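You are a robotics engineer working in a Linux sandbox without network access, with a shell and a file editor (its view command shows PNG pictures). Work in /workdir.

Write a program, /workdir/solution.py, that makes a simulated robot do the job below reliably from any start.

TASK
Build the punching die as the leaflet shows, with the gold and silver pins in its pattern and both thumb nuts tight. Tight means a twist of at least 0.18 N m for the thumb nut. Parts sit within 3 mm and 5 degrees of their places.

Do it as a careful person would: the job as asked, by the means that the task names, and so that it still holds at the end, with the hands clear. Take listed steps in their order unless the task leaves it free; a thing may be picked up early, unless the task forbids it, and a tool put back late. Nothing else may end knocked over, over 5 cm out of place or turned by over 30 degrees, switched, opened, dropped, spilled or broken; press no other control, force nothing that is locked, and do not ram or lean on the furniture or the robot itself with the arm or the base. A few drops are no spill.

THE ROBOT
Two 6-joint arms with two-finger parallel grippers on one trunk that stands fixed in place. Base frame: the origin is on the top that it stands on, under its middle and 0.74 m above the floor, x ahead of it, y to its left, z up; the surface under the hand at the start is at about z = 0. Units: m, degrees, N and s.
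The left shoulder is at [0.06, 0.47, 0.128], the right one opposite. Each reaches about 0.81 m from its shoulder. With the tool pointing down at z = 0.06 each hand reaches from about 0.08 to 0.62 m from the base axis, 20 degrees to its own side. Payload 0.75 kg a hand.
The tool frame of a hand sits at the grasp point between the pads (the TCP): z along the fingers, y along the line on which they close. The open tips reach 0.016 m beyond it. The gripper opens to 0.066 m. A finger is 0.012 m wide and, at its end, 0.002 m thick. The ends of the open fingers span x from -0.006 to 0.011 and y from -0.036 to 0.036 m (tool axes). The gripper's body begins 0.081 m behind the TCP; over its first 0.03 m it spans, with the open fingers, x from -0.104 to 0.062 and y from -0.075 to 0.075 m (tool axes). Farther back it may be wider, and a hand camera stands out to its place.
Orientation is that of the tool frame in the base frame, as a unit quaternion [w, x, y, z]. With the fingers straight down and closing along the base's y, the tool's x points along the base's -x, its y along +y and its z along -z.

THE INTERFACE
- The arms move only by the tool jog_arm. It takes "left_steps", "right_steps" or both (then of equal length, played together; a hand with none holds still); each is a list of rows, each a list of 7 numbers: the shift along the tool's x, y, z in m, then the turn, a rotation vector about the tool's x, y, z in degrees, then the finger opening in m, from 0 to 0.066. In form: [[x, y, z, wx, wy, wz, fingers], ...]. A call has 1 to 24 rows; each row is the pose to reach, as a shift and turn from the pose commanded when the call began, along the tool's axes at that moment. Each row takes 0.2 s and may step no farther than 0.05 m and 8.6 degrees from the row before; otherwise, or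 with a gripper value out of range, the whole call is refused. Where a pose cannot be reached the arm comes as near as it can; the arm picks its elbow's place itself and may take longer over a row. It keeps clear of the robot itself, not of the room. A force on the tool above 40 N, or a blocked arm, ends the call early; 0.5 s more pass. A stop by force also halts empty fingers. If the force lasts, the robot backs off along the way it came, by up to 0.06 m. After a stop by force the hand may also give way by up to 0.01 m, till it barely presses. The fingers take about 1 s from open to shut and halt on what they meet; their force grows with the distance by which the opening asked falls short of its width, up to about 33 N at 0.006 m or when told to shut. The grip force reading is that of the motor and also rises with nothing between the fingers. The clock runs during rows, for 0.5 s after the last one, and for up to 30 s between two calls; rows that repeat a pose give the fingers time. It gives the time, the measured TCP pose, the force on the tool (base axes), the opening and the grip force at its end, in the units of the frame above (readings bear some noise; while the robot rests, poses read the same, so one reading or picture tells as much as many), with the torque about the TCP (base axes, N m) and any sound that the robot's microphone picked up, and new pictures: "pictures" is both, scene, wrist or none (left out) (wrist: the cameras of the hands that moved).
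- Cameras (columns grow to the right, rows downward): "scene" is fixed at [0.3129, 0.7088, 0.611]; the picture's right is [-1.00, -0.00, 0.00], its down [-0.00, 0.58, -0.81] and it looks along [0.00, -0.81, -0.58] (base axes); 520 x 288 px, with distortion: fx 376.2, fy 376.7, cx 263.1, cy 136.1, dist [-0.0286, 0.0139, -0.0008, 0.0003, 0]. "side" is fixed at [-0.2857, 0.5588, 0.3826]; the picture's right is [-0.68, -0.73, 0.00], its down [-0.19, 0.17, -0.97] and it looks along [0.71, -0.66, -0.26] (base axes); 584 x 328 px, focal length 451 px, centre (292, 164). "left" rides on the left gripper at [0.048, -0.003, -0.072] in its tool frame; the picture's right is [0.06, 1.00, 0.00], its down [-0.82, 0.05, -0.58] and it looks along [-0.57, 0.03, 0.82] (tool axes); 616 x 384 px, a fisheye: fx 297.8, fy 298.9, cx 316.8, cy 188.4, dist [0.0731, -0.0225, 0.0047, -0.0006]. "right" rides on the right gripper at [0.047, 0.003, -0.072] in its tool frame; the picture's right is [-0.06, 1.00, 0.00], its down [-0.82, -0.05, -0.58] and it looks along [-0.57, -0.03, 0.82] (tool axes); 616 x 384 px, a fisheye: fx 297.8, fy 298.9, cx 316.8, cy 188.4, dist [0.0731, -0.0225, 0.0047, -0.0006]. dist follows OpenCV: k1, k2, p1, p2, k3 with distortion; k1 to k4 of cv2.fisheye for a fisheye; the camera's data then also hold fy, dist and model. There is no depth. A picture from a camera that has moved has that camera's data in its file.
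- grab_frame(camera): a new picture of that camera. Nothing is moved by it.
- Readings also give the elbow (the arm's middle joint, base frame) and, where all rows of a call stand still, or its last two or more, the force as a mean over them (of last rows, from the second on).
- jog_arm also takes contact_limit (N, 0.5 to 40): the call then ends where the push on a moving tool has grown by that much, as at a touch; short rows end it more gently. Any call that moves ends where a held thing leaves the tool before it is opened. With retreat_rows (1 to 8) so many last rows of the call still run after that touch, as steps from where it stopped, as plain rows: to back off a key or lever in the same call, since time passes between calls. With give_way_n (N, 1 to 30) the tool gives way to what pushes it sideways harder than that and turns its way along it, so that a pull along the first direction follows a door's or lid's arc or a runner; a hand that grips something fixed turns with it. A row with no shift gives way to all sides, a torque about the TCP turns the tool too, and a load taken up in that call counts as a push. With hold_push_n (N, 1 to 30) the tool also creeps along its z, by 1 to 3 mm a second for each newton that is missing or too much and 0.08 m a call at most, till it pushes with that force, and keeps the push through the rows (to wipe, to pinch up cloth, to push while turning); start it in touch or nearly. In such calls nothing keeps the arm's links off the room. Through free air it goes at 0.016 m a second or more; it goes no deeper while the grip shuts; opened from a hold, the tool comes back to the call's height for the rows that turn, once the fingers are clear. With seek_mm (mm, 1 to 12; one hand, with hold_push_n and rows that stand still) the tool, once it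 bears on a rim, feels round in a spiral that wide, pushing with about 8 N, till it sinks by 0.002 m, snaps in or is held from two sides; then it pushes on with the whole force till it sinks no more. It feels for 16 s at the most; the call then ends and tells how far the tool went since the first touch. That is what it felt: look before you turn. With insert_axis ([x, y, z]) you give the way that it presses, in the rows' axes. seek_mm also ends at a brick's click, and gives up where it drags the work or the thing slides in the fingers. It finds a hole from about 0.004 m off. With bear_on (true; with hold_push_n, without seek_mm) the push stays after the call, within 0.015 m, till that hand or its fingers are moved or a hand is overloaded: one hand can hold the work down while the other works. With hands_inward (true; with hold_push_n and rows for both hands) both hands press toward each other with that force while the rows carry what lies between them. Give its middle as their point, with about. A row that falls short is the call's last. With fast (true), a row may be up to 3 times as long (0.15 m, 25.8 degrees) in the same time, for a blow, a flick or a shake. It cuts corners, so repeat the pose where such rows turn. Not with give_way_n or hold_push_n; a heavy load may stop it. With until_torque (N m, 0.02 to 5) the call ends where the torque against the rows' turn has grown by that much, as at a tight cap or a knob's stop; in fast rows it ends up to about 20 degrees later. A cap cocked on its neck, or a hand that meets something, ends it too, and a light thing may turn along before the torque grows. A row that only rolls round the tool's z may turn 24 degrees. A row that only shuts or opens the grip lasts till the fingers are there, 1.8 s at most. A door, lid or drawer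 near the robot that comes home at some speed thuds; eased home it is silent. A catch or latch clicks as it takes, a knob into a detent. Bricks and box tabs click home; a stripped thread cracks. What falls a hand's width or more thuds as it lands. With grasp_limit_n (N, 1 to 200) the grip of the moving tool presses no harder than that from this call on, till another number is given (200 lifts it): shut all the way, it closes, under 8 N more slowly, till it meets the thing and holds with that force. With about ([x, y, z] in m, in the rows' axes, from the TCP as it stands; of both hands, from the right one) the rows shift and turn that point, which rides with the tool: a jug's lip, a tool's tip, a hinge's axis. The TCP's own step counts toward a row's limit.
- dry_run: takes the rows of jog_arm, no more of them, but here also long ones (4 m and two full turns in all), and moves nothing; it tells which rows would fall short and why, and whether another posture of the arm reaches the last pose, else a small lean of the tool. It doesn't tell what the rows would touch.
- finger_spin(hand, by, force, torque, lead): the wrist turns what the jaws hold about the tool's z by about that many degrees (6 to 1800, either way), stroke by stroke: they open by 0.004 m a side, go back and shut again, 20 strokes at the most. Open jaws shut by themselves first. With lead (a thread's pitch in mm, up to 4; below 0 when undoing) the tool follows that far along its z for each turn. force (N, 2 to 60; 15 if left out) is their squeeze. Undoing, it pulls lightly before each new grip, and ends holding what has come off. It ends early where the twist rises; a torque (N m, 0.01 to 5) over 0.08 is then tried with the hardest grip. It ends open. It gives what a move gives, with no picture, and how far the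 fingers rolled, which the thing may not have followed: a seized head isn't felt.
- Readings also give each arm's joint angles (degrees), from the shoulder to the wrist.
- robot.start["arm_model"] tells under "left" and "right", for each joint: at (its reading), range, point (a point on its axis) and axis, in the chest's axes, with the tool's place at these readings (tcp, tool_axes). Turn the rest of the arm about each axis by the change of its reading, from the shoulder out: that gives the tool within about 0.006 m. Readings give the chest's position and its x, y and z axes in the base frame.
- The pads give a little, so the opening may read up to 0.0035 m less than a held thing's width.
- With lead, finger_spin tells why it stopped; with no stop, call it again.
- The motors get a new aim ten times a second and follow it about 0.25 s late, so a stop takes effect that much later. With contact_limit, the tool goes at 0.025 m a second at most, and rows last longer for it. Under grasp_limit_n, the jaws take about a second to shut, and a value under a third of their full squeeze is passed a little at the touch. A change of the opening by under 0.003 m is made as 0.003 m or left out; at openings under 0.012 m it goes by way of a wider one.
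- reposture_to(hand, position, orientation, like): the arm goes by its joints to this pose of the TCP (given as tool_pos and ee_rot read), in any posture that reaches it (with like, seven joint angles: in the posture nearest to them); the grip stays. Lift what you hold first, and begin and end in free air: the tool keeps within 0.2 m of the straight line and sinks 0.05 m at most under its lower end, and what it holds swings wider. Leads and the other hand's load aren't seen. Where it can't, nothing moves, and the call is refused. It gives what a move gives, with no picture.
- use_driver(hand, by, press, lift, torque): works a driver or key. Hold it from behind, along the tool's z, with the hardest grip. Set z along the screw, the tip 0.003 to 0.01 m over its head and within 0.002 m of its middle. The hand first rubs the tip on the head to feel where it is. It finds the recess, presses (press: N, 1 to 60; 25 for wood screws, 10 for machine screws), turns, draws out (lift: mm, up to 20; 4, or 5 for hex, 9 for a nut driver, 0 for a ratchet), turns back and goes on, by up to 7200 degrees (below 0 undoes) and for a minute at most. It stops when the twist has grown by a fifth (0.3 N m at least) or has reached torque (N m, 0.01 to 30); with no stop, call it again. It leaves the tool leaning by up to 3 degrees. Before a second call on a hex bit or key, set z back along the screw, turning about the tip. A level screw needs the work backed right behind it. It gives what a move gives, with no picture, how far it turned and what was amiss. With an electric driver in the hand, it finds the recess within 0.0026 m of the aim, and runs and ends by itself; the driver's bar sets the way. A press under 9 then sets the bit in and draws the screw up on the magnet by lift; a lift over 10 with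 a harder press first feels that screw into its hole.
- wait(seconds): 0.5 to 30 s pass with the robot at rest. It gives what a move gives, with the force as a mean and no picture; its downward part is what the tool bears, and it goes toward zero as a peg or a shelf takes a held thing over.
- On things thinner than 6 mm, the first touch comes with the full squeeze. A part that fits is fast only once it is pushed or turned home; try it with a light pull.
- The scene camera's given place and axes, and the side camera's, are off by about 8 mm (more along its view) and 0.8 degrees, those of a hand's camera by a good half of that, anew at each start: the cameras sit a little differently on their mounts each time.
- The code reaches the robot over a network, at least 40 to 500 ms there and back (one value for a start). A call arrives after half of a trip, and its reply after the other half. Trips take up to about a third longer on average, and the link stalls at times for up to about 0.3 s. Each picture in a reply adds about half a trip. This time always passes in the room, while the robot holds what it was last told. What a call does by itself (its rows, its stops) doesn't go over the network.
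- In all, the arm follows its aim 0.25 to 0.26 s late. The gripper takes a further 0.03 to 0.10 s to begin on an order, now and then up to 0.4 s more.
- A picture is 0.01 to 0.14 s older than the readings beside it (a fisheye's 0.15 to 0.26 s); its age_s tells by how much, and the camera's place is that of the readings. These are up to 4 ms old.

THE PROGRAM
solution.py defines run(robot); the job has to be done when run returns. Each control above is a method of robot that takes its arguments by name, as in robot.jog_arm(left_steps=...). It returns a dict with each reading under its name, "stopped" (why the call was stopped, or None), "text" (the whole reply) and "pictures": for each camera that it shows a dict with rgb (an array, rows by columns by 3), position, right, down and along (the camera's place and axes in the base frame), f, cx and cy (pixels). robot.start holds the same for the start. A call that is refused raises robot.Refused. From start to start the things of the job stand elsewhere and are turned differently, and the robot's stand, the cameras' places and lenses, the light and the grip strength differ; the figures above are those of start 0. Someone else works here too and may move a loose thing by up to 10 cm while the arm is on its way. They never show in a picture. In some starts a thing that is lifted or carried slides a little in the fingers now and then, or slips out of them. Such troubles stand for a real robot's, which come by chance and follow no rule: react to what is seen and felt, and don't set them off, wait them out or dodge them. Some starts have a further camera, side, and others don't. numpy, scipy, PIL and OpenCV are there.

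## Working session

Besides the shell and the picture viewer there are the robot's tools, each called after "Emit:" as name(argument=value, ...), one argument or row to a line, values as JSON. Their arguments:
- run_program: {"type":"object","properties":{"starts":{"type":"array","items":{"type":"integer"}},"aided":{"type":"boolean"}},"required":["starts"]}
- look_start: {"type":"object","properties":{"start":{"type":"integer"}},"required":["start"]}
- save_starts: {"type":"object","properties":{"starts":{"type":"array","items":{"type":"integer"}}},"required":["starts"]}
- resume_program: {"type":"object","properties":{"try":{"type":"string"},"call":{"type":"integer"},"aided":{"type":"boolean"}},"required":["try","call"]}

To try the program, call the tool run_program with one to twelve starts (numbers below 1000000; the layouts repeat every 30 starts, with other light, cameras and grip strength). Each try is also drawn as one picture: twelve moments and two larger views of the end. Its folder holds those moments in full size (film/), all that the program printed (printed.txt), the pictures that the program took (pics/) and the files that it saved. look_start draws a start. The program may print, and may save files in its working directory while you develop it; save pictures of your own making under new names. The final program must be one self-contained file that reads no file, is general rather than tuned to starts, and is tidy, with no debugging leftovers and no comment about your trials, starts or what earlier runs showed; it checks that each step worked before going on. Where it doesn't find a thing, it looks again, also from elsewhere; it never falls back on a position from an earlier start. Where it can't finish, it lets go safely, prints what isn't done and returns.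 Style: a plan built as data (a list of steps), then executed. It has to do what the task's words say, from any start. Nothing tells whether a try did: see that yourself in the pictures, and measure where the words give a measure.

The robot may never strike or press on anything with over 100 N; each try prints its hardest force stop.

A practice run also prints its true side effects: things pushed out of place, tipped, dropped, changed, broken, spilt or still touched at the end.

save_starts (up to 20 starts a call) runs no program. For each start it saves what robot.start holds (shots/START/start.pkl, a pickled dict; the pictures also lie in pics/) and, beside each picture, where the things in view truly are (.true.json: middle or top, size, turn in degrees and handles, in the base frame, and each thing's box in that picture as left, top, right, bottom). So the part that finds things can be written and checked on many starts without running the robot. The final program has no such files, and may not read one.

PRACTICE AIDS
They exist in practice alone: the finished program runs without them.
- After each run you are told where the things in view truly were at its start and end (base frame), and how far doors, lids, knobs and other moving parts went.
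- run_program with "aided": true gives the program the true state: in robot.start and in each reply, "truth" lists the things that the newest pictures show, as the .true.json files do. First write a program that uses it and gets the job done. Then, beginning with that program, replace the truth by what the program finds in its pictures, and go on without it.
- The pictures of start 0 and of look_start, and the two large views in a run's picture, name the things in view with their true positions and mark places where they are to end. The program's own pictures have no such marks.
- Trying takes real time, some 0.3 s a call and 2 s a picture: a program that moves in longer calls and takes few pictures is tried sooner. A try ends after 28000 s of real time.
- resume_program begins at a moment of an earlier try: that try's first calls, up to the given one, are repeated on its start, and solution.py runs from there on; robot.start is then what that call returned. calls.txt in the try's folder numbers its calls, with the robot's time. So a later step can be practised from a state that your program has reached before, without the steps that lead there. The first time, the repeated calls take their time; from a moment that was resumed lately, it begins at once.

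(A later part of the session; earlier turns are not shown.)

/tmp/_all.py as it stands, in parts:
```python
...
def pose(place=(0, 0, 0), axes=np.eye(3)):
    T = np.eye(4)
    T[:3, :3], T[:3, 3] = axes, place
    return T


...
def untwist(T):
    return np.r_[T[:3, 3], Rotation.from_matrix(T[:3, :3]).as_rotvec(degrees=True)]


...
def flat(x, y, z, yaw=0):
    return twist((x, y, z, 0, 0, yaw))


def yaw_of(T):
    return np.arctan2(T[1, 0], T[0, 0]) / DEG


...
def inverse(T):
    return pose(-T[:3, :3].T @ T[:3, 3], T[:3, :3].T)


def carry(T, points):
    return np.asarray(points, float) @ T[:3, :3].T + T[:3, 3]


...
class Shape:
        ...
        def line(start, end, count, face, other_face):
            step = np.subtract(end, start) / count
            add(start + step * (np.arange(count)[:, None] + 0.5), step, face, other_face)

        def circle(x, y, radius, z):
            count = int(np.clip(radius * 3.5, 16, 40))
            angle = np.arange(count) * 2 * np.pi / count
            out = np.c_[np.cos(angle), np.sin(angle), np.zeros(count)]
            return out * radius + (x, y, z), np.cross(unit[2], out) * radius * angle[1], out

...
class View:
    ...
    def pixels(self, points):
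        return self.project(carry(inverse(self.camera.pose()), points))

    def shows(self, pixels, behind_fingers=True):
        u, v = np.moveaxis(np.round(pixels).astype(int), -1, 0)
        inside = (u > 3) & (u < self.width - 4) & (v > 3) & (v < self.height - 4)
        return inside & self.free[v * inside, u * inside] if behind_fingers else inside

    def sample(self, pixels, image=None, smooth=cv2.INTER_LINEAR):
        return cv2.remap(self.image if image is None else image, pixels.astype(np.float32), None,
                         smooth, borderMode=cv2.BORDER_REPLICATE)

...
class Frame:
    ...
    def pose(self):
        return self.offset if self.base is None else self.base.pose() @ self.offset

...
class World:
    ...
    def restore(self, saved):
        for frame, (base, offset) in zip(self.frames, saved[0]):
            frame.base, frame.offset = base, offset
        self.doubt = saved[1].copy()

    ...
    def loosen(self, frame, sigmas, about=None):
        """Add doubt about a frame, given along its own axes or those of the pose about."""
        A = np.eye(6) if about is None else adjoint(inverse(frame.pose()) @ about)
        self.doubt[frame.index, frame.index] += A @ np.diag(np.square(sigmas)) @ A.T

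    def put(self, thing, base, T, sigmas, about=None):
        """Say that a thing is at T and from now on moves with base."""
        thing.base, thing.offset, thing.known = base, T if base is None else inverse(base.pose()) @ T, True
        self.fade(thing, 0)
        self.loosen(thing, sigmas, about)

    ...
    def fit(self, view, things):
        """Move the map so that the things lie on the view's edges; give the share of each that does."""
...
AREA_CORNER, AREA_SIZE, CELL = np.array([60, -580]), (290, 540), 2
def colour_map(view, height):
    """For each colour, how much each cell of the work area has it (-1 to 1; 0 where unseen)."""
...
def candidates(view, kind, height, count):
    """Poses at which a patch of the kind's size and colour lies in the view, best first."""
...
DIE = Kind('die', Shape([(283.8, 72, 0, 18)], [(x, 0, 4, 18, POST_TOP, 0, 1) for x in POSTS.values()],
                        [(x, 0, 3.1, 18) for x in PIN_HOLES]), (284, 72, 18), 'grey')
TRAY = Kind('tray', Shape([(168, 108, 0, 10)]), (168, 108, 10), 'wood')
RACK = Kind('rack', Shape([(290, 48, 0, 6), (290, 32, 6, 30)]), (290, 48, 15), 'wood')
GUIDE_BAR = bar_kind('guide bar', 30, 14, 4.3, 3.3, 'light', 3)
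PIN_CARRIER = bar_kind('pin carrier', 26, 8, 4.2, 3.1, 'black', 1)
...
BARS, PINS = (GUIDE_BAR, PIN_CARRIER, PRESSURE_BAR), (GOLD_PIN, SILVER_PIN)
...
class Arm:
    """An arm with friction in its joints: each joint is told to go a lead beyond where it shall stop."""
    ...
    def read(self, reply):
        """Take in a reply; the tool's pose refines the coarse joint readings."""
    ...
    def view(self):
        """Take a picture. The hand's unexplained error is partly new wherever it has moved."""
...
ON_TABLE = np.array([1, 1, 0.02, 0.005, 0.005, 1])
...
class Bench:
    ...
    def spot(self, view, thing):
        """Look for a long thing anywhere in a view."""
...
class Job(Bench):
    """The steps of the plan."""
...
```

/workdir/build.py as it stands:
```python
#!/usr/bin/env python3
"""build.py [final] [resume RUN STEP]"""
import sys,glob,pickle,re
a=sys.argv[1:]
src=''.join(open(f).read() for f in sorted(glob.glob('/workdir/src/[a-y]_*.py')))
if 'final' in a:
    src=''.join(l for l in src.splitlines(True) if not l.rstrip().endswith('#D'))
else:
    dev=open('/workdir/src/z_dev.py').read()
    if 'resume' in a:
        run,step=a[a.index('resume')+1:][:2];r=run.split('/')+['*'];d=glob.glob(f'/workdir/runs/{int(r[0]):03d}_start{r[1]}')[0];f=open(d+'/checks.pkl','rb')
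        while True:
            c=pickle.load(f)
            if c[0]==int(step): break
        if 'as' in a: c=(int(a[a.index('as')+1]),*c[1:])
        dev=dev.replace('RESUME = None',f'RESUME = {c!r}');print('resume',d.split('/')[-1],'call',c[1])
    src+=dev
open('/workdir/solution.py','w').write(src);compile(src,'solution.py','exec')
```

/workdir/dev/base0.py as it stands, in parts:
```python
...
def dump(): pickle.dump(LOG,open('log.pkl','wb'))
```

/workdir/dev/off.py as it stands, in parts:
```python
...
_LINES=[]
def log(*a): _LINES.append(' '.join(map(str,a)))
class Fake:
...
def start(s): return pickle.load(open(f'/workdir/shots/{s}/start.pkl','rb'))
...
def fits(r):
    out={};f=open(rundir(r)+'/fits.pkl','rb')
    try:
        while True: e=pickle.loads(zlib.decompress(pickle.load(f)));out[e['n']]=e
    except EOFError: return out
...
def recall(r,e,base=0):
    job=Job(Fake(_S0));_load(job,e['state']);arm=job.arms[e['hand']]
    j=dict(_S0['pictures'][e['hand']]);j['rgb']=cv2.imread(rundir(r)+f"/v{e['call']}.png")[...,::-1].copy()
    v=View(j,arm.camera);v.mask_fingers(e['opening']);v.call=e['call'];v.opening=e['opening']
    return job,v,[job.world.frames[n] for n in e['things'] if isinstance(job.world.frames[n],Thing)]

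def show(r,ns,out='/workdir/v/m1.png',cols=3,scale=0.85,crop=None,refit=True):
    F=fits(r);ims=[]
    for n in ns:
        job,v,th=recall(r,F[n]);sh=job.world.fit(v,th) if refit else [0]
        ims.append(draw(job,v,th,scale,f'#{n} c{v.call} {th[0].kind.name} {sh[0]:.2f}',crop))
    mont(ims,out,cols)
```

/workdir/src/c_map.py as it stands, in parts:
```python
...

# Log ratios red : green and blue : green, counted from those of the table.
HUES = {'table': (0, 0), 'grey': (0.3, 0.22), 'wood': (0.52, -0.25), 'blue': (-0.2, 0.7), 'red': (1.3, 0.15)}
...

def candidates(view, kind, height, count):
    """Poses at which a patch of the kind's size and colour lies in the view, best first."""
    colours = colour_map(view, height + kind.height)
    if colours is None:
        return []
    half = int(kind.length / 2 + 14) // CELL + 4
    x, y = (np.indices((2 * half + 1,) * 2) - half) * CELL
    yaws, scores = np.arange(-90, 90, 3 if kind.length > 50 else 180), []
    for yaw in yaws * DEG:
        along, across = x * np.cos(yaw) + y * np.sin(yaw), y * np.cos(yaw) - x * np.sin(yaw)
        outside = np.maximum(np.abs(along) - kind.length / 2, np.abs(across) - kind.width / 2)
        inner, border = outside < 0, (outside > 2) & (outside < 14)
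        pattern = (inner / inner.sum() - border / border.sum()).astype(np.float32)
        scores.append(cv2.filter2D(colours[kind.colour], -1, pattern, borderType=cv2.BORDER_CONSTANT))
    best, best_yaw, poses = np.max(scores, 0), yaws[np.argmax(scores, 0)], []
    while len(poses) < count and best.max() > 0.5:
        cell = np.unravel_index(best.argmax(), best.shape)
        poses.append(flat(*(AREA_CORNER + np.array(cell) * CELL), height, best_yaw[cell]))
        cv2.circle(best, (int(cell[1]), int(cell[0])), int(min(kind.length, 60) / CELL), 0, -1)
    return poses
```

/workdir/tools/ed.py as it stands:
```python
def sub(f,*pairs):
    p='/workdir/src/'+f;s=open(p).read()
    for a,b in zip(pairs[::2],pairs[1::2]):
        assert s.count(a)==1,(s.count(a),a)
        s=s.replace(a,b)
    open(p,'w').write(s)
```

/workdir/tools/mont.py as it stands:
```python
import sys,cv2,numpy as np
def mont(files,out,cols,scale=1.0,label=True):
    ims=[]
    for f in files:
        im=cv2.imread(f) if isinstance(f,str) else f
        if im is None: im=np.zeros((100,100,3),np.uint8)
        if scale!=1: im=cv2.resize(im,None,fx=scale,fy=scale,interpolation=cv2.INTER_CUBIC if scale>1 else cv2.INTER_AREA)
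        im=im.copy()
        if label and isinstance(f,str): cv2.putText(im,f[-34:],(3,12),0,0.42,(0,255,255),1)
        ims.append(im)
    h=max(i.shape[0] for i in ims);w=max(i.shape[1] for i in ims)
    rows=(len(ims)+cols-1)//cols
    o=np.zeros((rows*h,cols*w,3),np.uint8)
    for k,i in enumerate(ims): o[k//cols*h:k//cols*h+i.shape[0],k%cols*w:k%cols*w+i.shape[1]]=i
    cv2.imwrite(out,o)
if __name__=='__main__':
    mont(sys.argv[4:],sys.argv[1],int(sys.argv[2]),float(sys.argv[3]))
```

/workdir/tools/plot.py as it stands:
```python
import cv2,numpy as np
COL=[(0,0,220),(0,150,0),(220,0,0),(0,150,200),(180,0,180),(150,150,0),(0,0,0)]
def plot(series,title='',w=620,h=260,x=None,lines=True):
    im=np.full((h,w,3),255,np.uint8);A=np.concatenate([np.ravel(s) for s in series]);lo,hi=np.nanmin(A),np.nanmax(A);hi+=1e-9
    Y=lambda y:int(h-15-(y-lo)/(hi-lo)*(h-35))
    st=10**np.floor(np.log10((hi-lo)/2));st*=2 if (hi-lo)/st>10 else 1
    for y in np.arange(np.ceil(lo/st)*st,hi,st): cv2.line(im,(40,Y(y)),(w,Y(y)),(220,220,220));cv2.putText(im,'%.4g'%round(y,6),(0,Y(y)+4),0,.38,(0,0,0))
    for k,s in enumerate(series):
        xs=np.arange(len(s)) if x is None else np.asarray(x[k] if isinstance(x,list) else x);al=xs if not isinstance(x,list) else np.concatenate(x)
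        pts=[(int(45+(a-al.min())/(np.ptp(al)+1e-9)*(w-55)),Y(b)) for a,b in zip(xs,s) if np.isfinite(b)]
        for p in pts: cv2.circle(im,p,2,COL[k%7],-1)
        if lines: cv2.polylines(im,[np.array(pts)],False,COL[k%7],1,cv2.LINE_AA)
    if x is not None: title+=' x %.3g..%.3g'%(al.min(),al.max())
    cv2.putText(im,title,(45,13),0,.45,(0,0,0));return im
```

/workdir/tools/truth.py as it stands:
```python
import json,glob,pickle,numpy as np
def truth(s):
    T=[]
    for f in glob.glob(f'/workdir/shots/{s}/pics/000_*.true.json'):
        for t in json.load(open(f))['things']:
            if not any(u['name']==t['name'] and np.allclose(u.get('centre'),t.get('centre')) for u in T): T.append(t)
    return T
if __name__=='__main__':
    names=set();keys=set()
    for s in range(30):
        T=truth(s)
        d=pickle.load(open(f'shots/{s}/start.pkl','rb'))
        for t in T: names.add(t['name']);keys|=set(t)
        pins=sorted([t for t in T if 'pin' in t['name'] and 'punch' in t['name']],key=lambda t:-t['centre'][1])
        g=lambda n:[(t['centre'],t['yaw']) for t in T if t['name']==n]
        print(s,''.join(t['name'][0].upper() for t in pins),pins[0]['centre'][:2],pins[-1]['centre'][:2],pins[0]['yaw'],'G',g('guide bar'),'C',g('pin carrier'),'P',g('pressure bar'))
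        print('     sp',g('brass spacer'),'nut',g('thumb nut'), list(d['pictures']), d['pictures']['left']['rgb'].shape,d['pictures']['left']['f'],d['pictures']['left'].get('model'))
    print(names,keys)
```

View /workdir/v/m1.png

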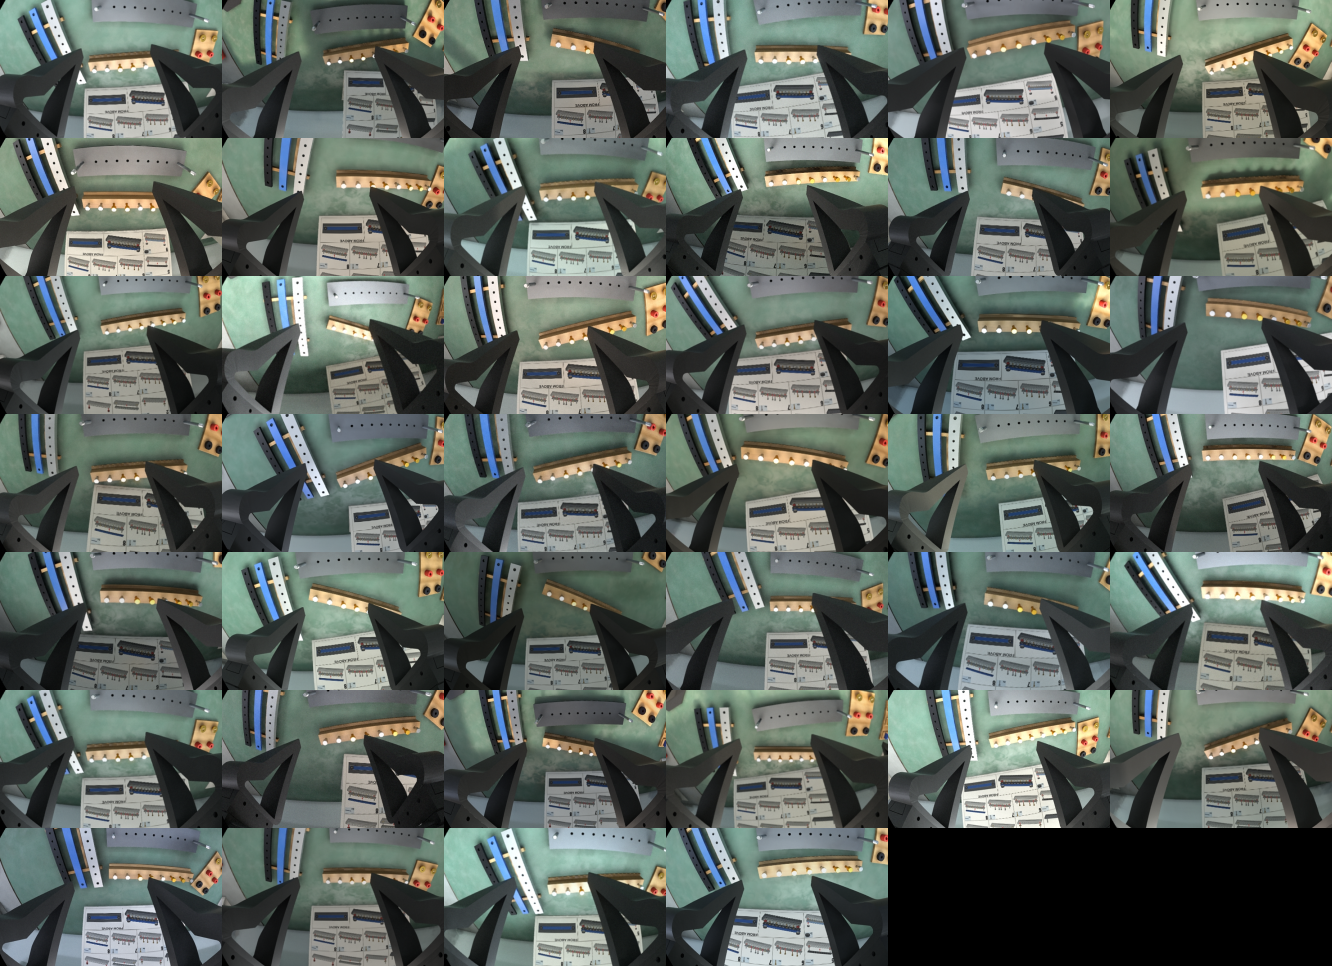

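```bash
cd /workdir && cp -r src /tmp/src_v2 && cat > dev/col.py <<'E'
exec(open('/workdir/dev/off.py').read())
LAY=pickle.load(open('/workdir/dev/layouts.pkl','rb'))
Arm.get_in_step=lambda s:None
def rank(v,kind,T):
    c=candidates(v,kind,12*(kind in BARS),4)
    for i,g in enumerate(c):
        d=inverse(T)@g;y=(yaw_of(d)+90)%180-90
        if abs(d[1,3])<25 and abs(d[0,3])<90 and abs(y)<12: return i
    return 9
from collections import Counter
C={}
for s in range(70):
    job=Job(Fake(start(s)));L=dict(LAY[s%30]);L['die']=flat(298,-24,0,90);out=[]
    for h,kinds in(('right',(DIE,*BARS,RACK)),('left',(TRAY,))):
        v=job.arms[h].view()
        for k in kinds:
            T=L[k.name];pts=carry(T,[(x*k.length/2,0,k.height) for x in np.linspace(-1,1,11)])
            eye=v.camera.pose()[:3,3]
            vis=(v.shows(v.pixels(pts))&(np.linalg.norm(pts[:,:2]-eye[:2],axis=1)<1.1*eye[2])).mean()
            if vis<0.6: continue
            r=rank(v,k,T);C.setdefault(k.name,Counter())[r]+=1
            if r>0: out.append((k.name,r,round(vis,1)))
    if out: print(s,out)
print(C)
F=fits('18/5')
for n in (4,7,12,15):
    job,v,th=recall('18/5',F[n]);print([rank(v,k,LAY[5][k.name]) for k in (*BARS,RACK)],rank(v,DIE,flat(298,-24,0,90)))
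E
time python3 dev/col.py
```

```text
1 [('die', 9, np.float64(1.0))]
3 [('pin carrier', 1, np.float64(0.7)), ('tray', 1, np.float64(0.7))]
4 [('guide bar', 1, np.float64(0.7))]
5 [('die', 9, np.float64(1.0)), ('tray', 1, np.float64(1.0))]
9 [('pin carrier', 2, np.float64(0.7))]
12 [('die', 9, np.float64(1.0)), ('pin carrier', 9, np.float64(0.6))]
13 [('pin carrier', 9, np.float64(0.7))]
14 [('pin carrier', 9, np.float64(0.6))]
15 [('pin carrier', 2, np.float64(0.8))]
17 [('die', 9, np.float64(1.0)), ('pin carrier', 9, np.float64(0.6)), ('tray', 1, np.float64(0.6))]
20 [('tray', 1, np.float64(0.7))]
22 [('tray', 1, np.float64(0.6))]
23 [('pressure bar', 1, np.float64(0.6))]
24 [('pin carrier', 9, np.float64(0.6))]
25 [('tray', 1, np.float64(0.8))]
26 [('pin carrier', 9, np.float64(0.6))]
27 [('guide bar', 1, np.float64(0.6)), ('tray', 1, np.float64(1.0))]
29 [('tray', 1, np.float64(0.9))]
33 [('tray', 1, np.float64(0.7))]
34 [('pin carrier', 9, np.float64(0.7))]
35 [('die', 9, np.float64(1.0)), ('tray', 9, np.float64(1.0))]
36 [('guide bar', 1, np.float64(0.6)), ('pin carrier', 9, np.float64(0.6)), ('pressure bar', 1, np.float64(0.6)), ('rack', 1, np.float64(0.6))]
43 [('pin carrier', 9, np.float64(0.6))]
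44 [('pin carrier', 9, np.float64(0.6)), ('tray', 1, np.float64(1.0))]
47 [('guide bar', 1, np.float64(0.6))]
51 [('die', 9, np.float64(1.0))]
53 [('die', 9, np.float64(1.0)), ('tray', 1, np.float64(0.9))]
54 [('pin carrier', 9, np.float64(0.6))]
59 [('die', 9, np.float64(1.0)), ('pin carrier', 9, np.float64(0.7)), ('tray', 9, np.float64(0.9))]
61 [('tray', 1, np.float64(0.8))]
63 [('tray', 1, np.float64(0.7))]
64 [('tray', 1, np.float64(1.0))]
66 [('guide bar', 1, np.float64(0.7))]
67 [('tray', 1, np.float64(1.0))]
68 [('die', 1, np.float64(1.0)), ('tray', 1, np.float64(1.0))]
69 [('pressure bar', 1, np.float64(0.6))]
{'die': Counter({0: 59, 9: 8, 1: 1}), 'guide bar': Counter({0: 23, 1: 5}), 'pressure bar': Counter({0: 37, 1: 3}), 'tray': Counter({0: 33, 1: 16, 9: 2}), 'rack': Counter({0: 50, 1: 1}), 'pin carrier': Counter({0: 25, 9: 12, 2: 2, 1: 1})}
[0, 0, 9, 9] 9
[0, 9, 9, 9] 9
[0, 9, 9, 9] 9
[0, 0, 9, 9] 9
real	2m45.481s
user	2m30.138s
sys	0m9.579s
```

```bash
cd /workdir && cat > dev/t2.py <<'E'
exec(open('/workdir/dev/off.py').read())
Arm.get_in_step=lambda s:None
ims=[]
for s in (1,5,12,17,51,53,59,13):
    job=Job(Fake(start(s)));v=job.arms['right'].view();c=colour_map(v,18)
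    cells = np.moveaxis(np.indices(AREA_SIZE), 0, -1) * CELL + AREA_CORNER
    px = v.pixels(np.dstack([cells, np.full(AREA_SIZE, 18)]))
    r=(v.sample(px)[...,::-1]*(c['grey']!=0)[...,None]).astype(np.uint8)[40:240,60:420]
    for g in candidates(v,DIE,0,2): print(s,untwist(g)[[0,1,5]],end=' ')
    print()
    ims+=[r]+[((c[k]+1)*127).astype(np.uint8)[40:240,60:420,None].repeat(3,2) for k in ('grey','black')]
mont(ims,'v/m1.png',3,0.9)
E
python3 dev/t2.py
```

```text
13 [304. -44. -87.] 
```

View /workdir/v/m1.png

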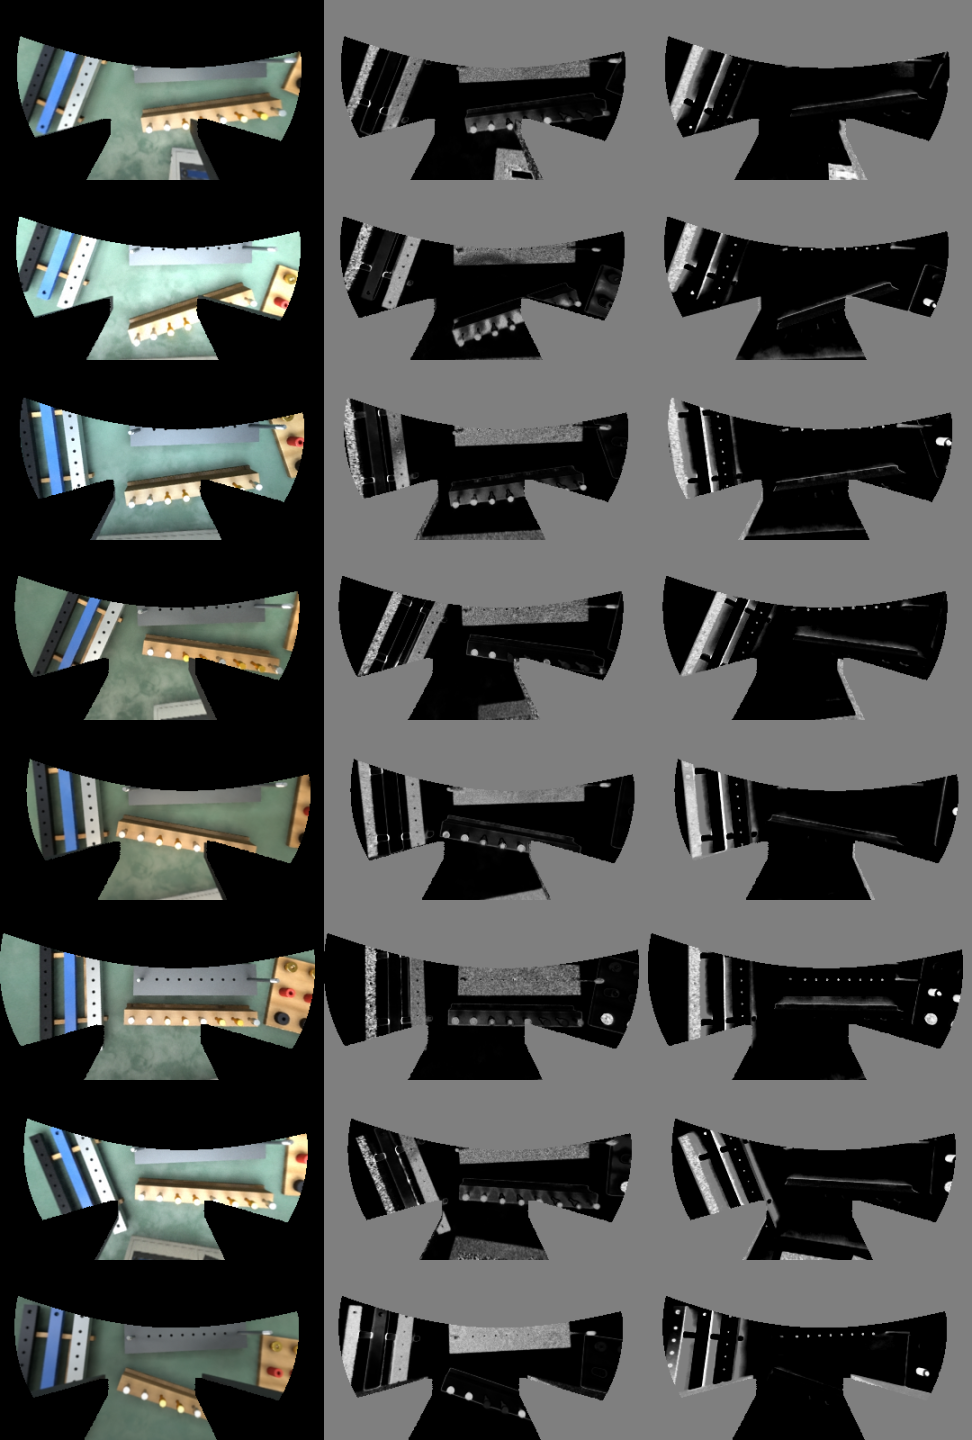

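```bash
cd /workdir && cat > dev/t2.py <<'E'
exec(open('/workdir/dev/off.py').read())
LAY=pickle.load(open('/workdir/dev/layouts.pkl','rb'))
Arm.get_in_step=lambda s:None
D=[];POSE={}
for s in range(70):
    job=Job(Fake(start(s)));L=dict(LAY[s%30]);L['die']=flat(298,-24,0,90)
    for h,kinds in(('right',(DIE,*BARS,RACK)),('left',(TRAY,RACK,DIE))):
        v=job.arms[h].view()
        for k in kinds:
            job.world.put(job.one[k],None,L[k.name],ON_TABLE*(3,3,1,1,1,1))
        th=[job.one[k] for k in kinds];sh=job.world.fit(v,th);sh=job.world.fit(v,th)
        for k,t,q in zip(kinds,th,sh):
            if q<0.55: continue
            z={'rack':30}.get(k.name,k.height)
            g=np.array([(x*k.length/2,y*(14 if k is RACK else k.width/2),z) for x in np.linspace(-.9,.9,30) for y in (-.6,.6)])
            px=v.pixels(carry(t.pose(),g));ok=v.shows(px)
            if ok.sum()<12: continue
            rgb=np.median(v.sample(px[None,ok],cv2.blur(v.image,(2,2)))[0],0)
            cells = np.moveaxis(np.indices(AREA_SIZE), 0, -1)[::2,::2] * CELL + AREA_CORNER
            p2 = v.pixels(np.dstack([cells, np.zeros(cells.shape[:2])]));eye=v.camera.pose()[:3,3]
            seen=v.shows(p2)&(np.linalg.norm(cells-eye[:2],axis=2)<1.1*eye[2])
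            c=v.sample(p2,cv2.blur(v.image,(2,2)))[seen];l=np.log(c+6);gr=2*l[:,1]-l[:,0]-l[:,2]
            tab=np.median(c[gr>=np.median(gr)],0);fing=np.median(v.image[~v.free],0)
            D.append((s,h,k.name,rgb,tab,fing));POSE[s,h,k.name]=inverse(v.camera.pose())@t.pose()
pickle.dump((D,POSE),open('dev/tones.pkl','wb'))
E
time python3 dev/t2.py; cat > dev/t3.py <<'E'
import pickle,numpy as np,cv2
D,_=pickle.load(open('dev/tones.pkl','rb'))
def tone(c): l=np.log(c+6);return np.array([l[0]-l[1],l[2]-l[1],l[1]])
col={'die':(160,160,160),'guide bar':(255,255,255),'pin carrier':(255,0,255),'pressure bar':(255,120,0),'rack':(0,140,255),'tray':(0,255,255)}
im=np.zeros((600,1200,3),np.uint8)
for o in (200,800): cv2.line(im,(o,0),(o,600),(70,70,70));
cv2.line(im,(0,400),(1200,400),(70,70,70))
for s,h,k,rgb,tab,f in D:
    t=tone(rgb)-tone(tab)
    cv2.circle(im,(int(200+t[0]*400),int(400-t[1]*400)),2,col[k],-1)
    cv2.circle(im,(int(800+(t[0]+t[1])/2*400),int(400-t[2]*150)),2,col[k],-1)
cv2.imwrite('v/m1.png',im)
np.set_printoptions(precision=2,suppress=True)
for k in col:
    T=np.array([tone(r)-tone(t) for s,h,kk,r,t,f in D if kk==k]);print(k,len(T),np.percentile(T,[2,50,98],axis=0).T.tolist().__repr__()[:0],*np.percentile(T,[2,50,98],axis=0).T)
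T=np.array([tone(t) for s,h,kk,r,t,f in D]);print('table',*np.percentile(T,[2,50,98],axis=0).T)
T=np.array([tone(f)-tone(t) for s,h,kk,r,t,f in D]);print('fing',*np.percentile(T,[2,50,98],axis=0).T)
E
python3 dev/t3.py
```

```text
die 134  [0.1  0.14 0.17] [0.13 0.15 0.22] [-0.36 -0.06  0.22]
guide bar 70  [0.13 0.16 0.21] [0.07 0.12 0.17] [0.24 0.44 0.71]
pin carrier 70  [0.08 0.13 0.18] [0.14 0.18 0.23] [-1.13 -0.91 -0.39]
pressure bar 70  [-0.32 -0.22 -0.1 ] [0.34 0.55 0.61] [-0.03  0.1   0.33]
rack 134  [0.19 0.36 0.42] [-0.25 -0.17 -0.04] [0.04 0.24 0.46]
tray 64  [0.18 0.44 0.87] [-0.35 -0.16  0.19] [-0.51  0.1   0.27]
table [-0.26 -0.19 -0.1 ] [-0.22 -0.12 -0.05] [4.61 4.89 5.27]
fing [0.05 0.14 0.19] [0.05 0.09 0.14] [-1.24 -0.99 -0.58]
real	0m56.725s
user	1m50.402s
sys	0m0.747s
```

View /workdir/v/m1.png

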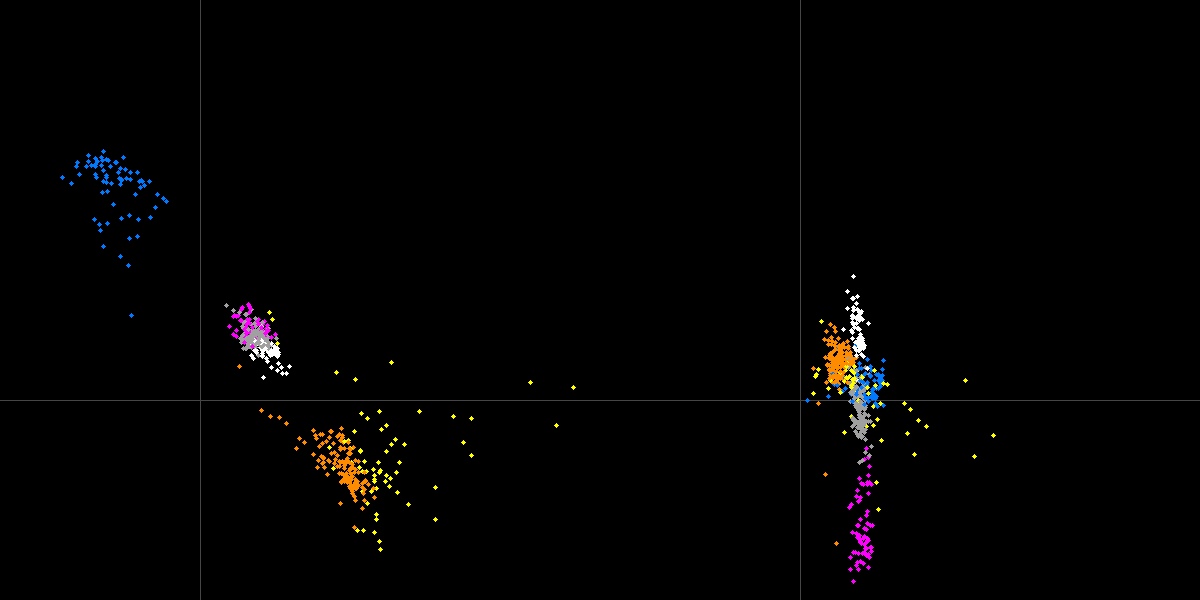

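```bash
cd /workdir && python3 - <<'E'
import sys;sys.path.insert(0,'tools')
from ed import sub
s=open('src/c_map.py').read()
a=s.index("# Log ratios red");b=s.index("def candidates")
new='''# Log ratios red : green and blue : green, counted from those of the table; glare makes them paler.
HUES = {'table': [(0, 0)], 'grey': [(0.14, 0.15)], 'wood': [(0.4, -0.18), (0.24, -0.05)],
        'blue': [(-0.22, 0.55), (-0.05, 0.4)], 'red': [(1.1, 0.1)]}
AREA_CORNER, AREA_SIZE, CELL = np.array([60, -580]), (290, 540), 2


def colour_map(view, height):
    """For each colour, how much each cell of the work area has it (-1 to 1; 0 where unseen)."""
    cells = np.moveaxis(np.indices(AREA_SIZE), 0, -1) * CELL + AREA_CORNER
    pixels = view.pixels(np.dstack([cells, np.full(AREA_SIZE, height)]))
    eye = view.camera.pose()[:3, 3]
    seen = view.shows(pixels) & (np.linalg.norm(cells - eye[:2], axis=2) < 1.2 * eye[2])
    if seen.sum() < 100:
        return None
    red, green, blue = np.moveaxis(np.log(view.sample(pixels, cv2.blur(view.image, (2, 2))) + 6), -1, 0)
    tone, clipped = np.dstack([red - green, blue - green]), np.log(261) - green[..., None]
    greenness = -tone[seen].sum(1)
    table = np.median(tone[seen][greenness >= np.median(greenness)], 0)
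    like = {name: sum(1 / (((np.minimum(table + hue, clipped) - tone) ** 2).sum(2) + 0.002) ** 2 for hue in hues)
            for name, hues in HUES.items()}
    total = sum(like.values())
    share = {name: value / total for name, value in like.items()}
    bare = share['table'] * seen
    brightness = green - cv2.blur(green * bare, (61, 61)) / (cv2.blur(bare, (61, 61)) + 1e-6)
    share['black'] = (1 - share['wood'] - share['blue'] - bare / 2) * np.clip(0.4 - brightness * 3, 0, 1)
    share['light'] = share['grey'] * np.clip(0.7 + brightness * 3, 0, 1)
    return {name: ((2 * value - 1) * seen).astype(np.float32) for name, value in share.items()}


'''
open('src/c_map.py','w').write(s[:a]+new+s[b:])
E
sed -i 's/for s in range(70):/for s in range(int(sys.argv[1]),70,2):/' dev/col.py
(OMP_NUM_THREADS=1 python3 dev/col.py 0 > /tmp/c0.txt &  OMP_NUM_THREADS=1 python3 dev/col.py 1 > /tmp/c1.txt; wait); cat /tmp/c0.txt /tmp/c1.txt | sed 's/np.float64//g'
```

```text
4 [('guide bar', 2, (0.7))]
6 [('tray', 1, (1.0))]
8 [('guide bar', 1, (0.7))]
18 [('tray', 1, (0.6))]
20 [('guide bar', 9, (0.6))]
24 [('pin carrier', 9, (0.6))]
34 [('pin carrier', 9, (0.7))]
36 [('guide bar', 9, (0.6)), ('pressure bar', 1, (0.6))]
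38 [('guide bar', 1, (0.8))]
46 [('die', 1, (1.0))]
54 [('guide bar', 9, (0.6)), ('pin carrier', 9, (0.6))]
60 [('pressure bar', 1, (0.6))]
64 [('guide bar', 9, (0.7))]
66 [('guide bar', 1, (0.7))]
68 [('guide bar', 9, (1.0))]
{'die': Counter({0: 33, 1: 1}), 'guide bar': Counter({0: 6, 9: 5, 1: 3, 2: 1}), 'pressure bar': Counter({0: 15, 1: 2}), 'tray': Counter({0: 21, 1: 2}), 'rack': Counter({0: 23}), 'pin carrier': Counter({0: 16, 9: 3})}
[9, 0, 0, 9] 9
[9, 9, 0, 9] 9
[9, 9, 0, 9] 9
[9, 0, 0, 9] 9
7 [('rack', 2, (0.6))]
9 [('pin carrier', 1, (0.7))]
13 [('pin carrier', 9, (0.7))]
17 [('pin carrier', 2, (0.6))]
19 [('guide bar', 1, (0.7))]
25 [('guide bar', 9, (0.7))]
27 [('guide bar', 9, (0.6)), ('rack', 2, (0.8))]
29 [('tray', 9, (0.9))]
35 [('tray', 9, (1.0))]
43 [('guide bar', 9, (0.9)), ('pin carrier', 9, (0.6))]
47 [('guide bar', 2, (0.6))]
51 [('die', 1, (1.0))]
59 [('guide bar', 9, (0.6)), ('tray', 9, (0.9))]
69 [('pressure bar', 1, (0.6))]
{'die': Counter({0: 33, 1: 1}), 'pressure bar': Counter({0: 22, 1: 1}), 'rack': Counter({0: 26, 2: 2}), 'pin carrier': Counter({0: 17, 9: 2, 1: 1, 2: 1}), 'tray': Counter({0: 25, 9: 3}), 'guide bar': Counter({0: 7, 9: 4, 1: 1, 2: 1})}
[9, 0, 0, 9] 9
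[9, 9, 0, 9] 9
[9, 9, 0, 9] 9
[9, 0, 0, 9] 9
```

```bash
cd /workdir && cat > dev/t2.py <<'E'
exec(open('/workdir/dev/off.py').read())
LAY=pickle.load(open('/workdir/dev/layouts.pkl','rb'))
Arm.get_in_step=lambda s:None
ims=[]
for s,h,k in ((68,'right',GUIDE_BAR),(43,'right',GUIDE_BAR),(-1,'right',GUIDE_BAR),(34,'right',PIN_CARRIER),(29,'left',TRAY),(35,'left',TRAY)):
    if s<0: job,v,_=recall('18/5',fits('18/5')[12]);s=5
    else: job=Job(Fake(start(s)));v=job.arms[h].view()
    c=colour_map(v,20)
    cells = np.moveaxis(np.indices(AREA_SIZE), 0, -1) * CELL + AREA_CORNER
    px = v.pixels(np.dstack([cells, np.full(AREA_SIZE, 20)]))
    sl=(slice(20,240),slice(40,300) if h=='right' else slice(240,500))
    r=(v.sample(px)[...,::-1]*(c['grey']!=0)[...,None]).astype(np.uint8)[sl]
    print(s,untwist(LAY[s%30][k.name])[[0,1,5]],[untwist(g)[[0,1,5]] for g in candidates(v,k,12*(k in BARS),3)])
    ims+=[r,((c[k.colour]+1)*127).astype(np.uint8)[sl][...,None].repeat(3,2)]
mont(ims,'v/m1.png',4,1.1)
E
python3 dev/t2.py
```

```text
68 [ 409. -243.   10.] [array([310., -30.,  87.]), array([308., -90.,  87.]), array([312.,  30.,  87.])]
43 [ 370. -265.   -6.] [array([332., -70., -87.]), array([330., -10., -87.]), array([ 294., -118.,  -90.])]
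5 [ 296. -259.  -22.] [array([242., -28., -90.]), array([242., -94., -87.]), array([ 242., -156.,  -90.])]
34 [ 334. -345.   -4.] [array([ 324., -380.,   -3.]), array([582., -46., -87.]), array([ 384., -382.,   -3.])]
29 [338.5  225.    -4.76] [array([342., 250.,  -3.]), array([322., 424.,   3.]), array([432., -52., -90.])]
35 [438.5  215.   -20.39] [array([412., 190., -24.]), array([320., 362.,   0.]), array([322., 422.,   0.])]
```

View /workdir/v/m1.png

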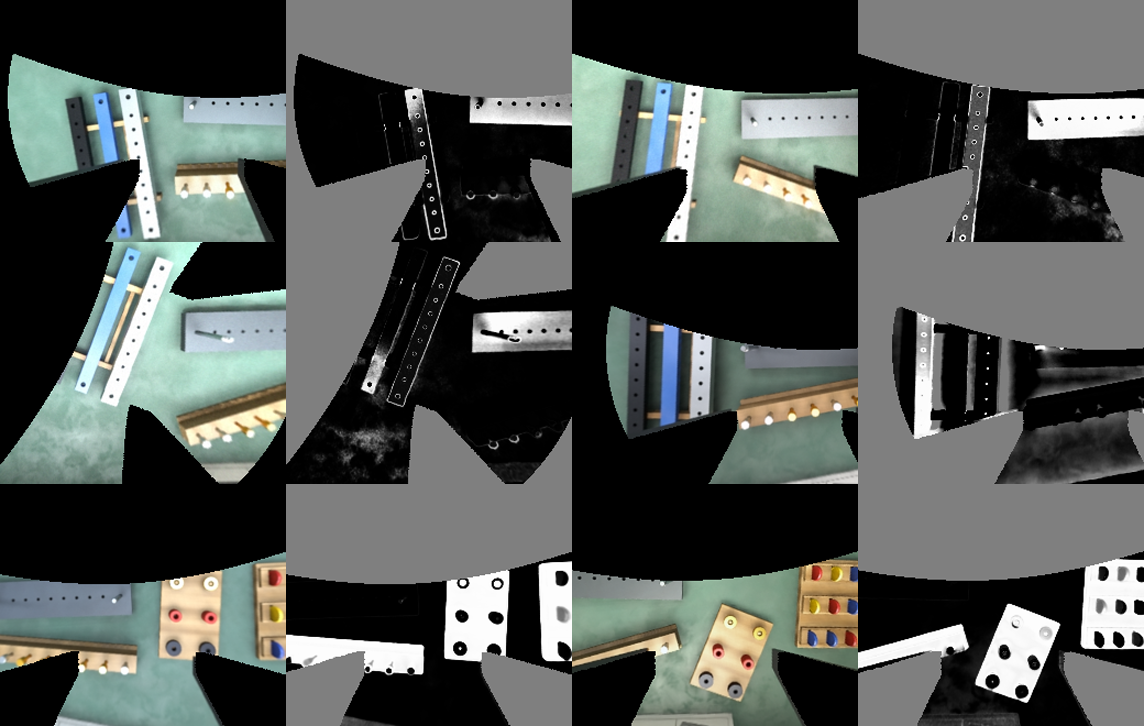

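```bash
cd /workdir && python3 - <<'E'
import sys;sys.path.insert(0,'tools')
from ed import sub
sub('c_map.py','''    like = {name: sum(1 / (((np.minimum(table + hue, clipped) - tone) ** 2).sum(2) + 0.002) ** 2 for hue in hues)
            for name, hues in HUES.items()}
''','''
    def likeness(hue):
        lost = np.maximum(table + hue - clipped, 0)
        return 1 / (((table + hue - lost - tone) ** 2 + 0.1 * lost ** 2).sum(2) + 0.002) ** 2

    like = {name: sum(map(likeness, hues)) for name, hues in HUES.items()}
''','''    share['light'] = share['grey'] * np.clip(0.7 + brightness * 3, 0, 1)''',
'''    share['light'] = np.clip(share['grey'] * 2, 0, 1) * np.clip(0.6 + brightness * 3, 0, 1)''',
'''        cv2.circle(best, (int(cell[1]), int(cell[0])), int(min(kind.length, 60) / CELL), 0, -1)
''','''        taken = carry(inverse(poses[-1]), np.dstack([CELLS, 0 * best]))
        best[(np.abs(taken[..., :2]) < (kind.length * 0.7, kind.width * 0.7)).all(2)] = 0
''','''        poses.append(flat(*(AREA_CORNER + np.array(cell) * CELL), height, best_yaw[cell]))''','''        poses.append(flat(*CELLS[cell], height, best_yaw[cell]))''',
'''AREA_CORNER, AREA_SIZE, CELL = np.array([60, -580]), (290, 540), 2
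''','''CELL = 2
CELLS = np.moveaxis(np.mgrid[60:640:CELL, -580:500:CELL], 0, -1)
''','''    cells = np.moveaxis(np.indices(AREA_SIZE), 0, -1) * CELL + AREA_CORNER
    pixels = view.pixels(np.dstack([cells, np.full(AREA_SIZE, height)]))
''','''    pixels = view.pixels(np.dstack([CELLS, np.full(CELLS.shape[:2], height)]))
''','np.linalg.norm(cells - eye[:2], axis=2)','np.linalg.norm(CELLS - eye[:2], axis=2)')
E
sed -i 's/abs(d\[1,3\])<25/abs(d[1,3])<38/' dev/col.py
(OMP_NUM_THREADS=1 python3 dev/col.py 0 > /tmp/c0.txt &  OMP_NUM_THREADS=1 python3 dev/col.py 1 > /tmp/c1.txt; wait); cat /tmp/c0.txt /tmp/c1.txt | sed 's/np.float64//g' | head -50
```

```text
4 [('guide bar', 1, (0.7))]
6 [('tray', 1, (1.0))]
8 [('guide bar', 1, (0.7))]
16 [('guide bar', 1, (0.7))]
18 [('tray', 1, (0.6))]
20 [('guide bar', 1, (0.6))]
24 [('guide bar', 1, (0.6))]
30 [('guide bar', 1, (0.8))]
36 [('guide bar', 3, (0.6)), ('pressure bar', 1, (0.6))]
46 [('die', 1, (1.0))]
54 [('guide bar', 2, (0.6))]
60 [('guide bar', 1, (0.8)), ('pressure bar', 1, (0.6))]
64 [('guide bar', 1, (0.7))]
66 [('guide bar', 1, (0.7))]
{'die': Counter({0: 33, 1: 1}), 'guide bar': Counter({1: 9, 0: 4, 3: 1, 2: 1}), 'pressure bar': Counter({0: 15, 1: 2}), 'tray': Counter({0: 21, 1: 2}), 'rack': Counter({0: 23}), 'pin carrier': Counter({0: 19})}
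[0, 0, 0, 0] 9
[0, 9, 0, 9] 9
[0, 9, 0, 9] 9
[0, 0, 0, 0] 9
9 [('pin carrier', 1, (0.7))]
13 [('pin carrier', 9, (0.7))]
25 [('guide bar', 1, (0.7))]
27 [('rack', 1, (0.8))]
35 [('guide bar', 1, (0.6))]
47 [('guide bar', 1, (0.6))]
51 [('die', 1, (1.0))]
55 [('guide bar', 1, (0.6))]
69 [('pressure bar', 9, (0.6))]
{'die': Counter({0: 33, 1: 1}), 'pressure bar': Counter({0: 22, 9: 1}), 'rack': Counter({0: 27, 1: 1}), 'pin carrier': Counter({0: 19, 1: 1, 9: 1}), 'tray': Counter({0: 28}), 'guide bar': Counter({0: 9, 1: 4})}
[0, 0, 0, 0] 9
[0, 9, 0, 9] 9
[0, 9, 0, 9] 9
[0, 0, 0, 0] 9
```

```bash
cd /workdir && cat > dev/t2.py <<'E'
exec(open('/workdir/dev/off.py').read())
show('18/5',[12],scale=4,crop=(190,50,480,125),cols=1)
im=cv2.imread('v/m1.png');raw=cv2.resize(cv2.imread('runs/018_start5/v18.png')[50:125,190:480],None,fx=4,fy=4,interpolation=cv2.INTER_CUBIC)
cv2.imwrite('v/m1.png',np.vstack([im,raw]))
E
python3 dev/t2.py
```

```text
(no output)
```

View /workdir/v/m1.png

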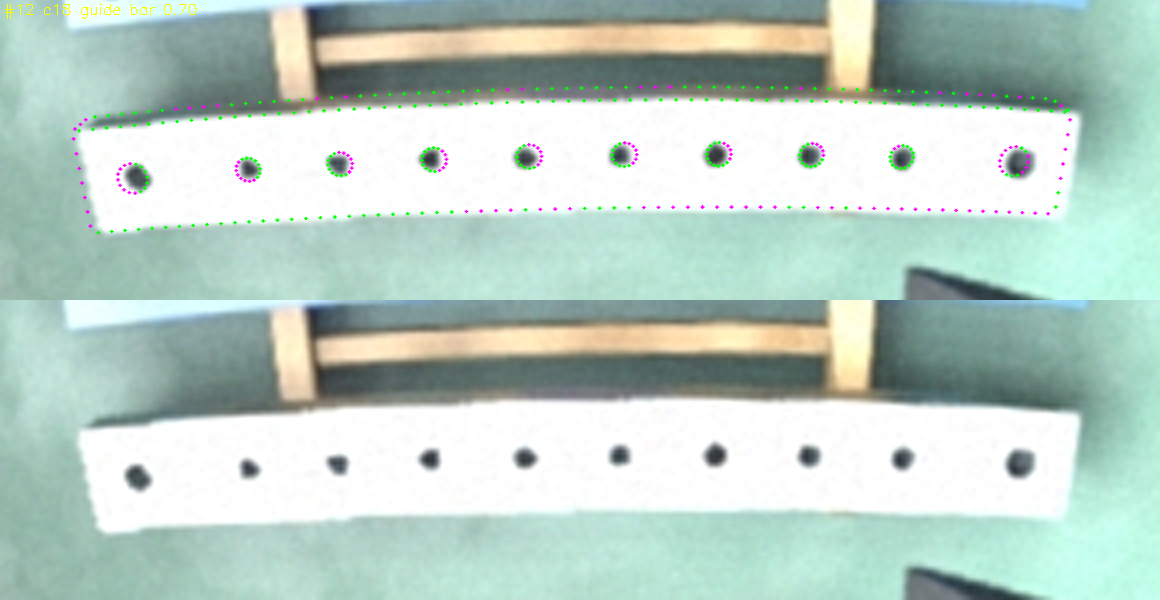

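```bash
cd /workdir && cat > dev/t2.py <<'E'
exec(open('/workdir/dev/off.py').read())
F=fits('18/5')
for n in (3,4,7,10,11,12,15): 
    job,v,th=recall('18/5',F[n]);print(n,job.arms['right'].joints.offset,untwist(job.arms['right'].hand.offset))
for n in (4,7,12):
    j0,_,_=recall('18/5',F[4]);job,v,th=recall('18/5',F[n])
    job.world.restore(([(a.base,b.offset) for a,b in zip(job.world.frames,j0.world.frames)],j0.world.doubt));job.one[GUIDE_BAR].known=False
    for k in BARS:
        _LINES.clear();ok=job.spot(v,job.one[k]);print(n,k,ok,_LINES,untwist(job.one[k].pose())[[0,1,5]],job.arms['right'].joints.offset)
E
python3 dev/t2.py
```

```text
3 [0. 0. 0. 0. 0. 0.] [0. 0. 0. 0. 0. 0.]
4 [-0.02 -0.5  -0.36  3.79  1.8   0.08] [ 0.    0.   -0.09 -0.    0.02  0.  ]
7 [-0.01 -0.61 -0.13  3.37  1.75 -0.48] [ 0.    0.01  0.25 -0.03  0.12 -0.  ]
10 [-0.01 -0.61 -0.13  3.37  1.75 -0.48] [ 0.    0.    0.06 -0.01  0.03 -0.  ]
11 [-0.01 -0.61 -0.13  3.37  1.75 -0.48] [ 0.    0.    0.06 -0.01  0.03 -0.  ]
12 [-0.02 -0.62 -0.15  3.31  1.74 -0.5 ] [-0.    0.   -0.01 -0.01  0.   -0.  ]
15 [-0.02 -0.75  0.1   3.05  1.53 -0.7 ] [ 0.    0.01  0.47  0.08  0.05 -0.  ]
4 guide bar True [' fit#1 guide :0.62 prior 2.4 n 265'] [ 265.38 -244.04  158.53] [ 0.02 -0.59 -0.17  3.43  1.76 -0.37]
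4 pin carrier True [' fit#2 pin ca:0.88 prior 2.8 n 382'] [ 230.1  -346.91  159.49] [ 0.02 -0.64  0.03  3.38  1.29 -0.26]
4 pressure bar True [' fit#3 pressu:0.84 prior 1.2 n 208'] [ 248.79 -298.47  159.09] [ 0.02 -0.66  0.04  3.2   1.37 -0.46]
7 guide bar False [' fit#4 guide :0.54 prior 2.1 n 384', ' fit#5 guide :0.39 prior 1.7 n 347', ' fit#6 guide :0.36 prior 1.4 n 307'] [ 270. -240.  159.] [-0.02 -0.5  -0.36  3.79  1.8   0.08]
7 pin carrier True [' fit#7 pin ca:0.63 prior 2.8 n 382', ' fit#8 pin ca:0.49 prior 4.2 n 380'] [ 240.04 -280.53  159.07] [-0.03 -0.61 -0.14  3.77  1.93 -0.19]
7 pressure bar True [' fit#9 pressu:0.98 prior 1.0 n 164'] [ 240.98 -308.84  159.23] [-0.03 -0.6  -0.23  3.58  1.98 -0.3 ]
12 guide bar True [' fit#10 guide :0.68 prior 2.3 n 384', ' fit#11 guide :0.36 prior 1.0 n 316', ' fit#12 guide :0.29 prior 1.9 n 384'] [ 265.73 -254.76  158.36] [-0.02 -0.67 -0.04  3.45  1.48 -0.2 ]
12 pin carrier False [' fit#13 pin ca:0.53 prior 1.4 n 374'] [0. 0. 0.] [-0.02 -0.67 -0.04  3.45  1.48 -0.2 ]
12 pressure bar True [' fit#14 pressu:0.95 prior 3.0 n 254'] [ 244.98 -306.09  159.03] [-0.02 -0.73  0.08  3.31  1.37 -0.3 ]
```

```bash
cd /workdir && cat > dev/t2.py <<'E'
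exec(open('/workdir/dev/off.py').read())
F=fits('18/5')
job,v,th=recall('18/5',F[12]);g=job.one[GUIDE_BAR]
print(job.world.fit(v,[g]));job.world.loosen(g,(3,3,3,0.1,3,1));print(job.world.fit(v,[g]),untwist(g.pose()), g.pose()[2])
job,v,th=recall('18/5',F[12]);g=job.one[GUIDE_BAR]
print(job.world.fit(v,[g]));job.world.loosen(g,(3,3,0,0,0,1));job.world.loosen(job.arms['right'].hand,(3,3,3,3,3,1));print(job.world.fit(v,[g]),untwist(job.arms['right'].hand.offset))
for s in (5,35):
  for t in json.load(open(f'/workdir/shots/{s}/pics/000_scene.true.json')): 
    if 'bar' in str(t) or 'carr' in str(t) or 'cover' in str(t): print(t)
E
python3 dev/t2.py
```

```text
[0.7]
[0.87] [ 266.19 -259.61   13.96    4.91   -0.93  160.11] [ 0.06 -0.    1.   13.96]
[0.7]
[0.8] [-1.22  3.98  1.8   2.06  0.7  -0.  ]
```

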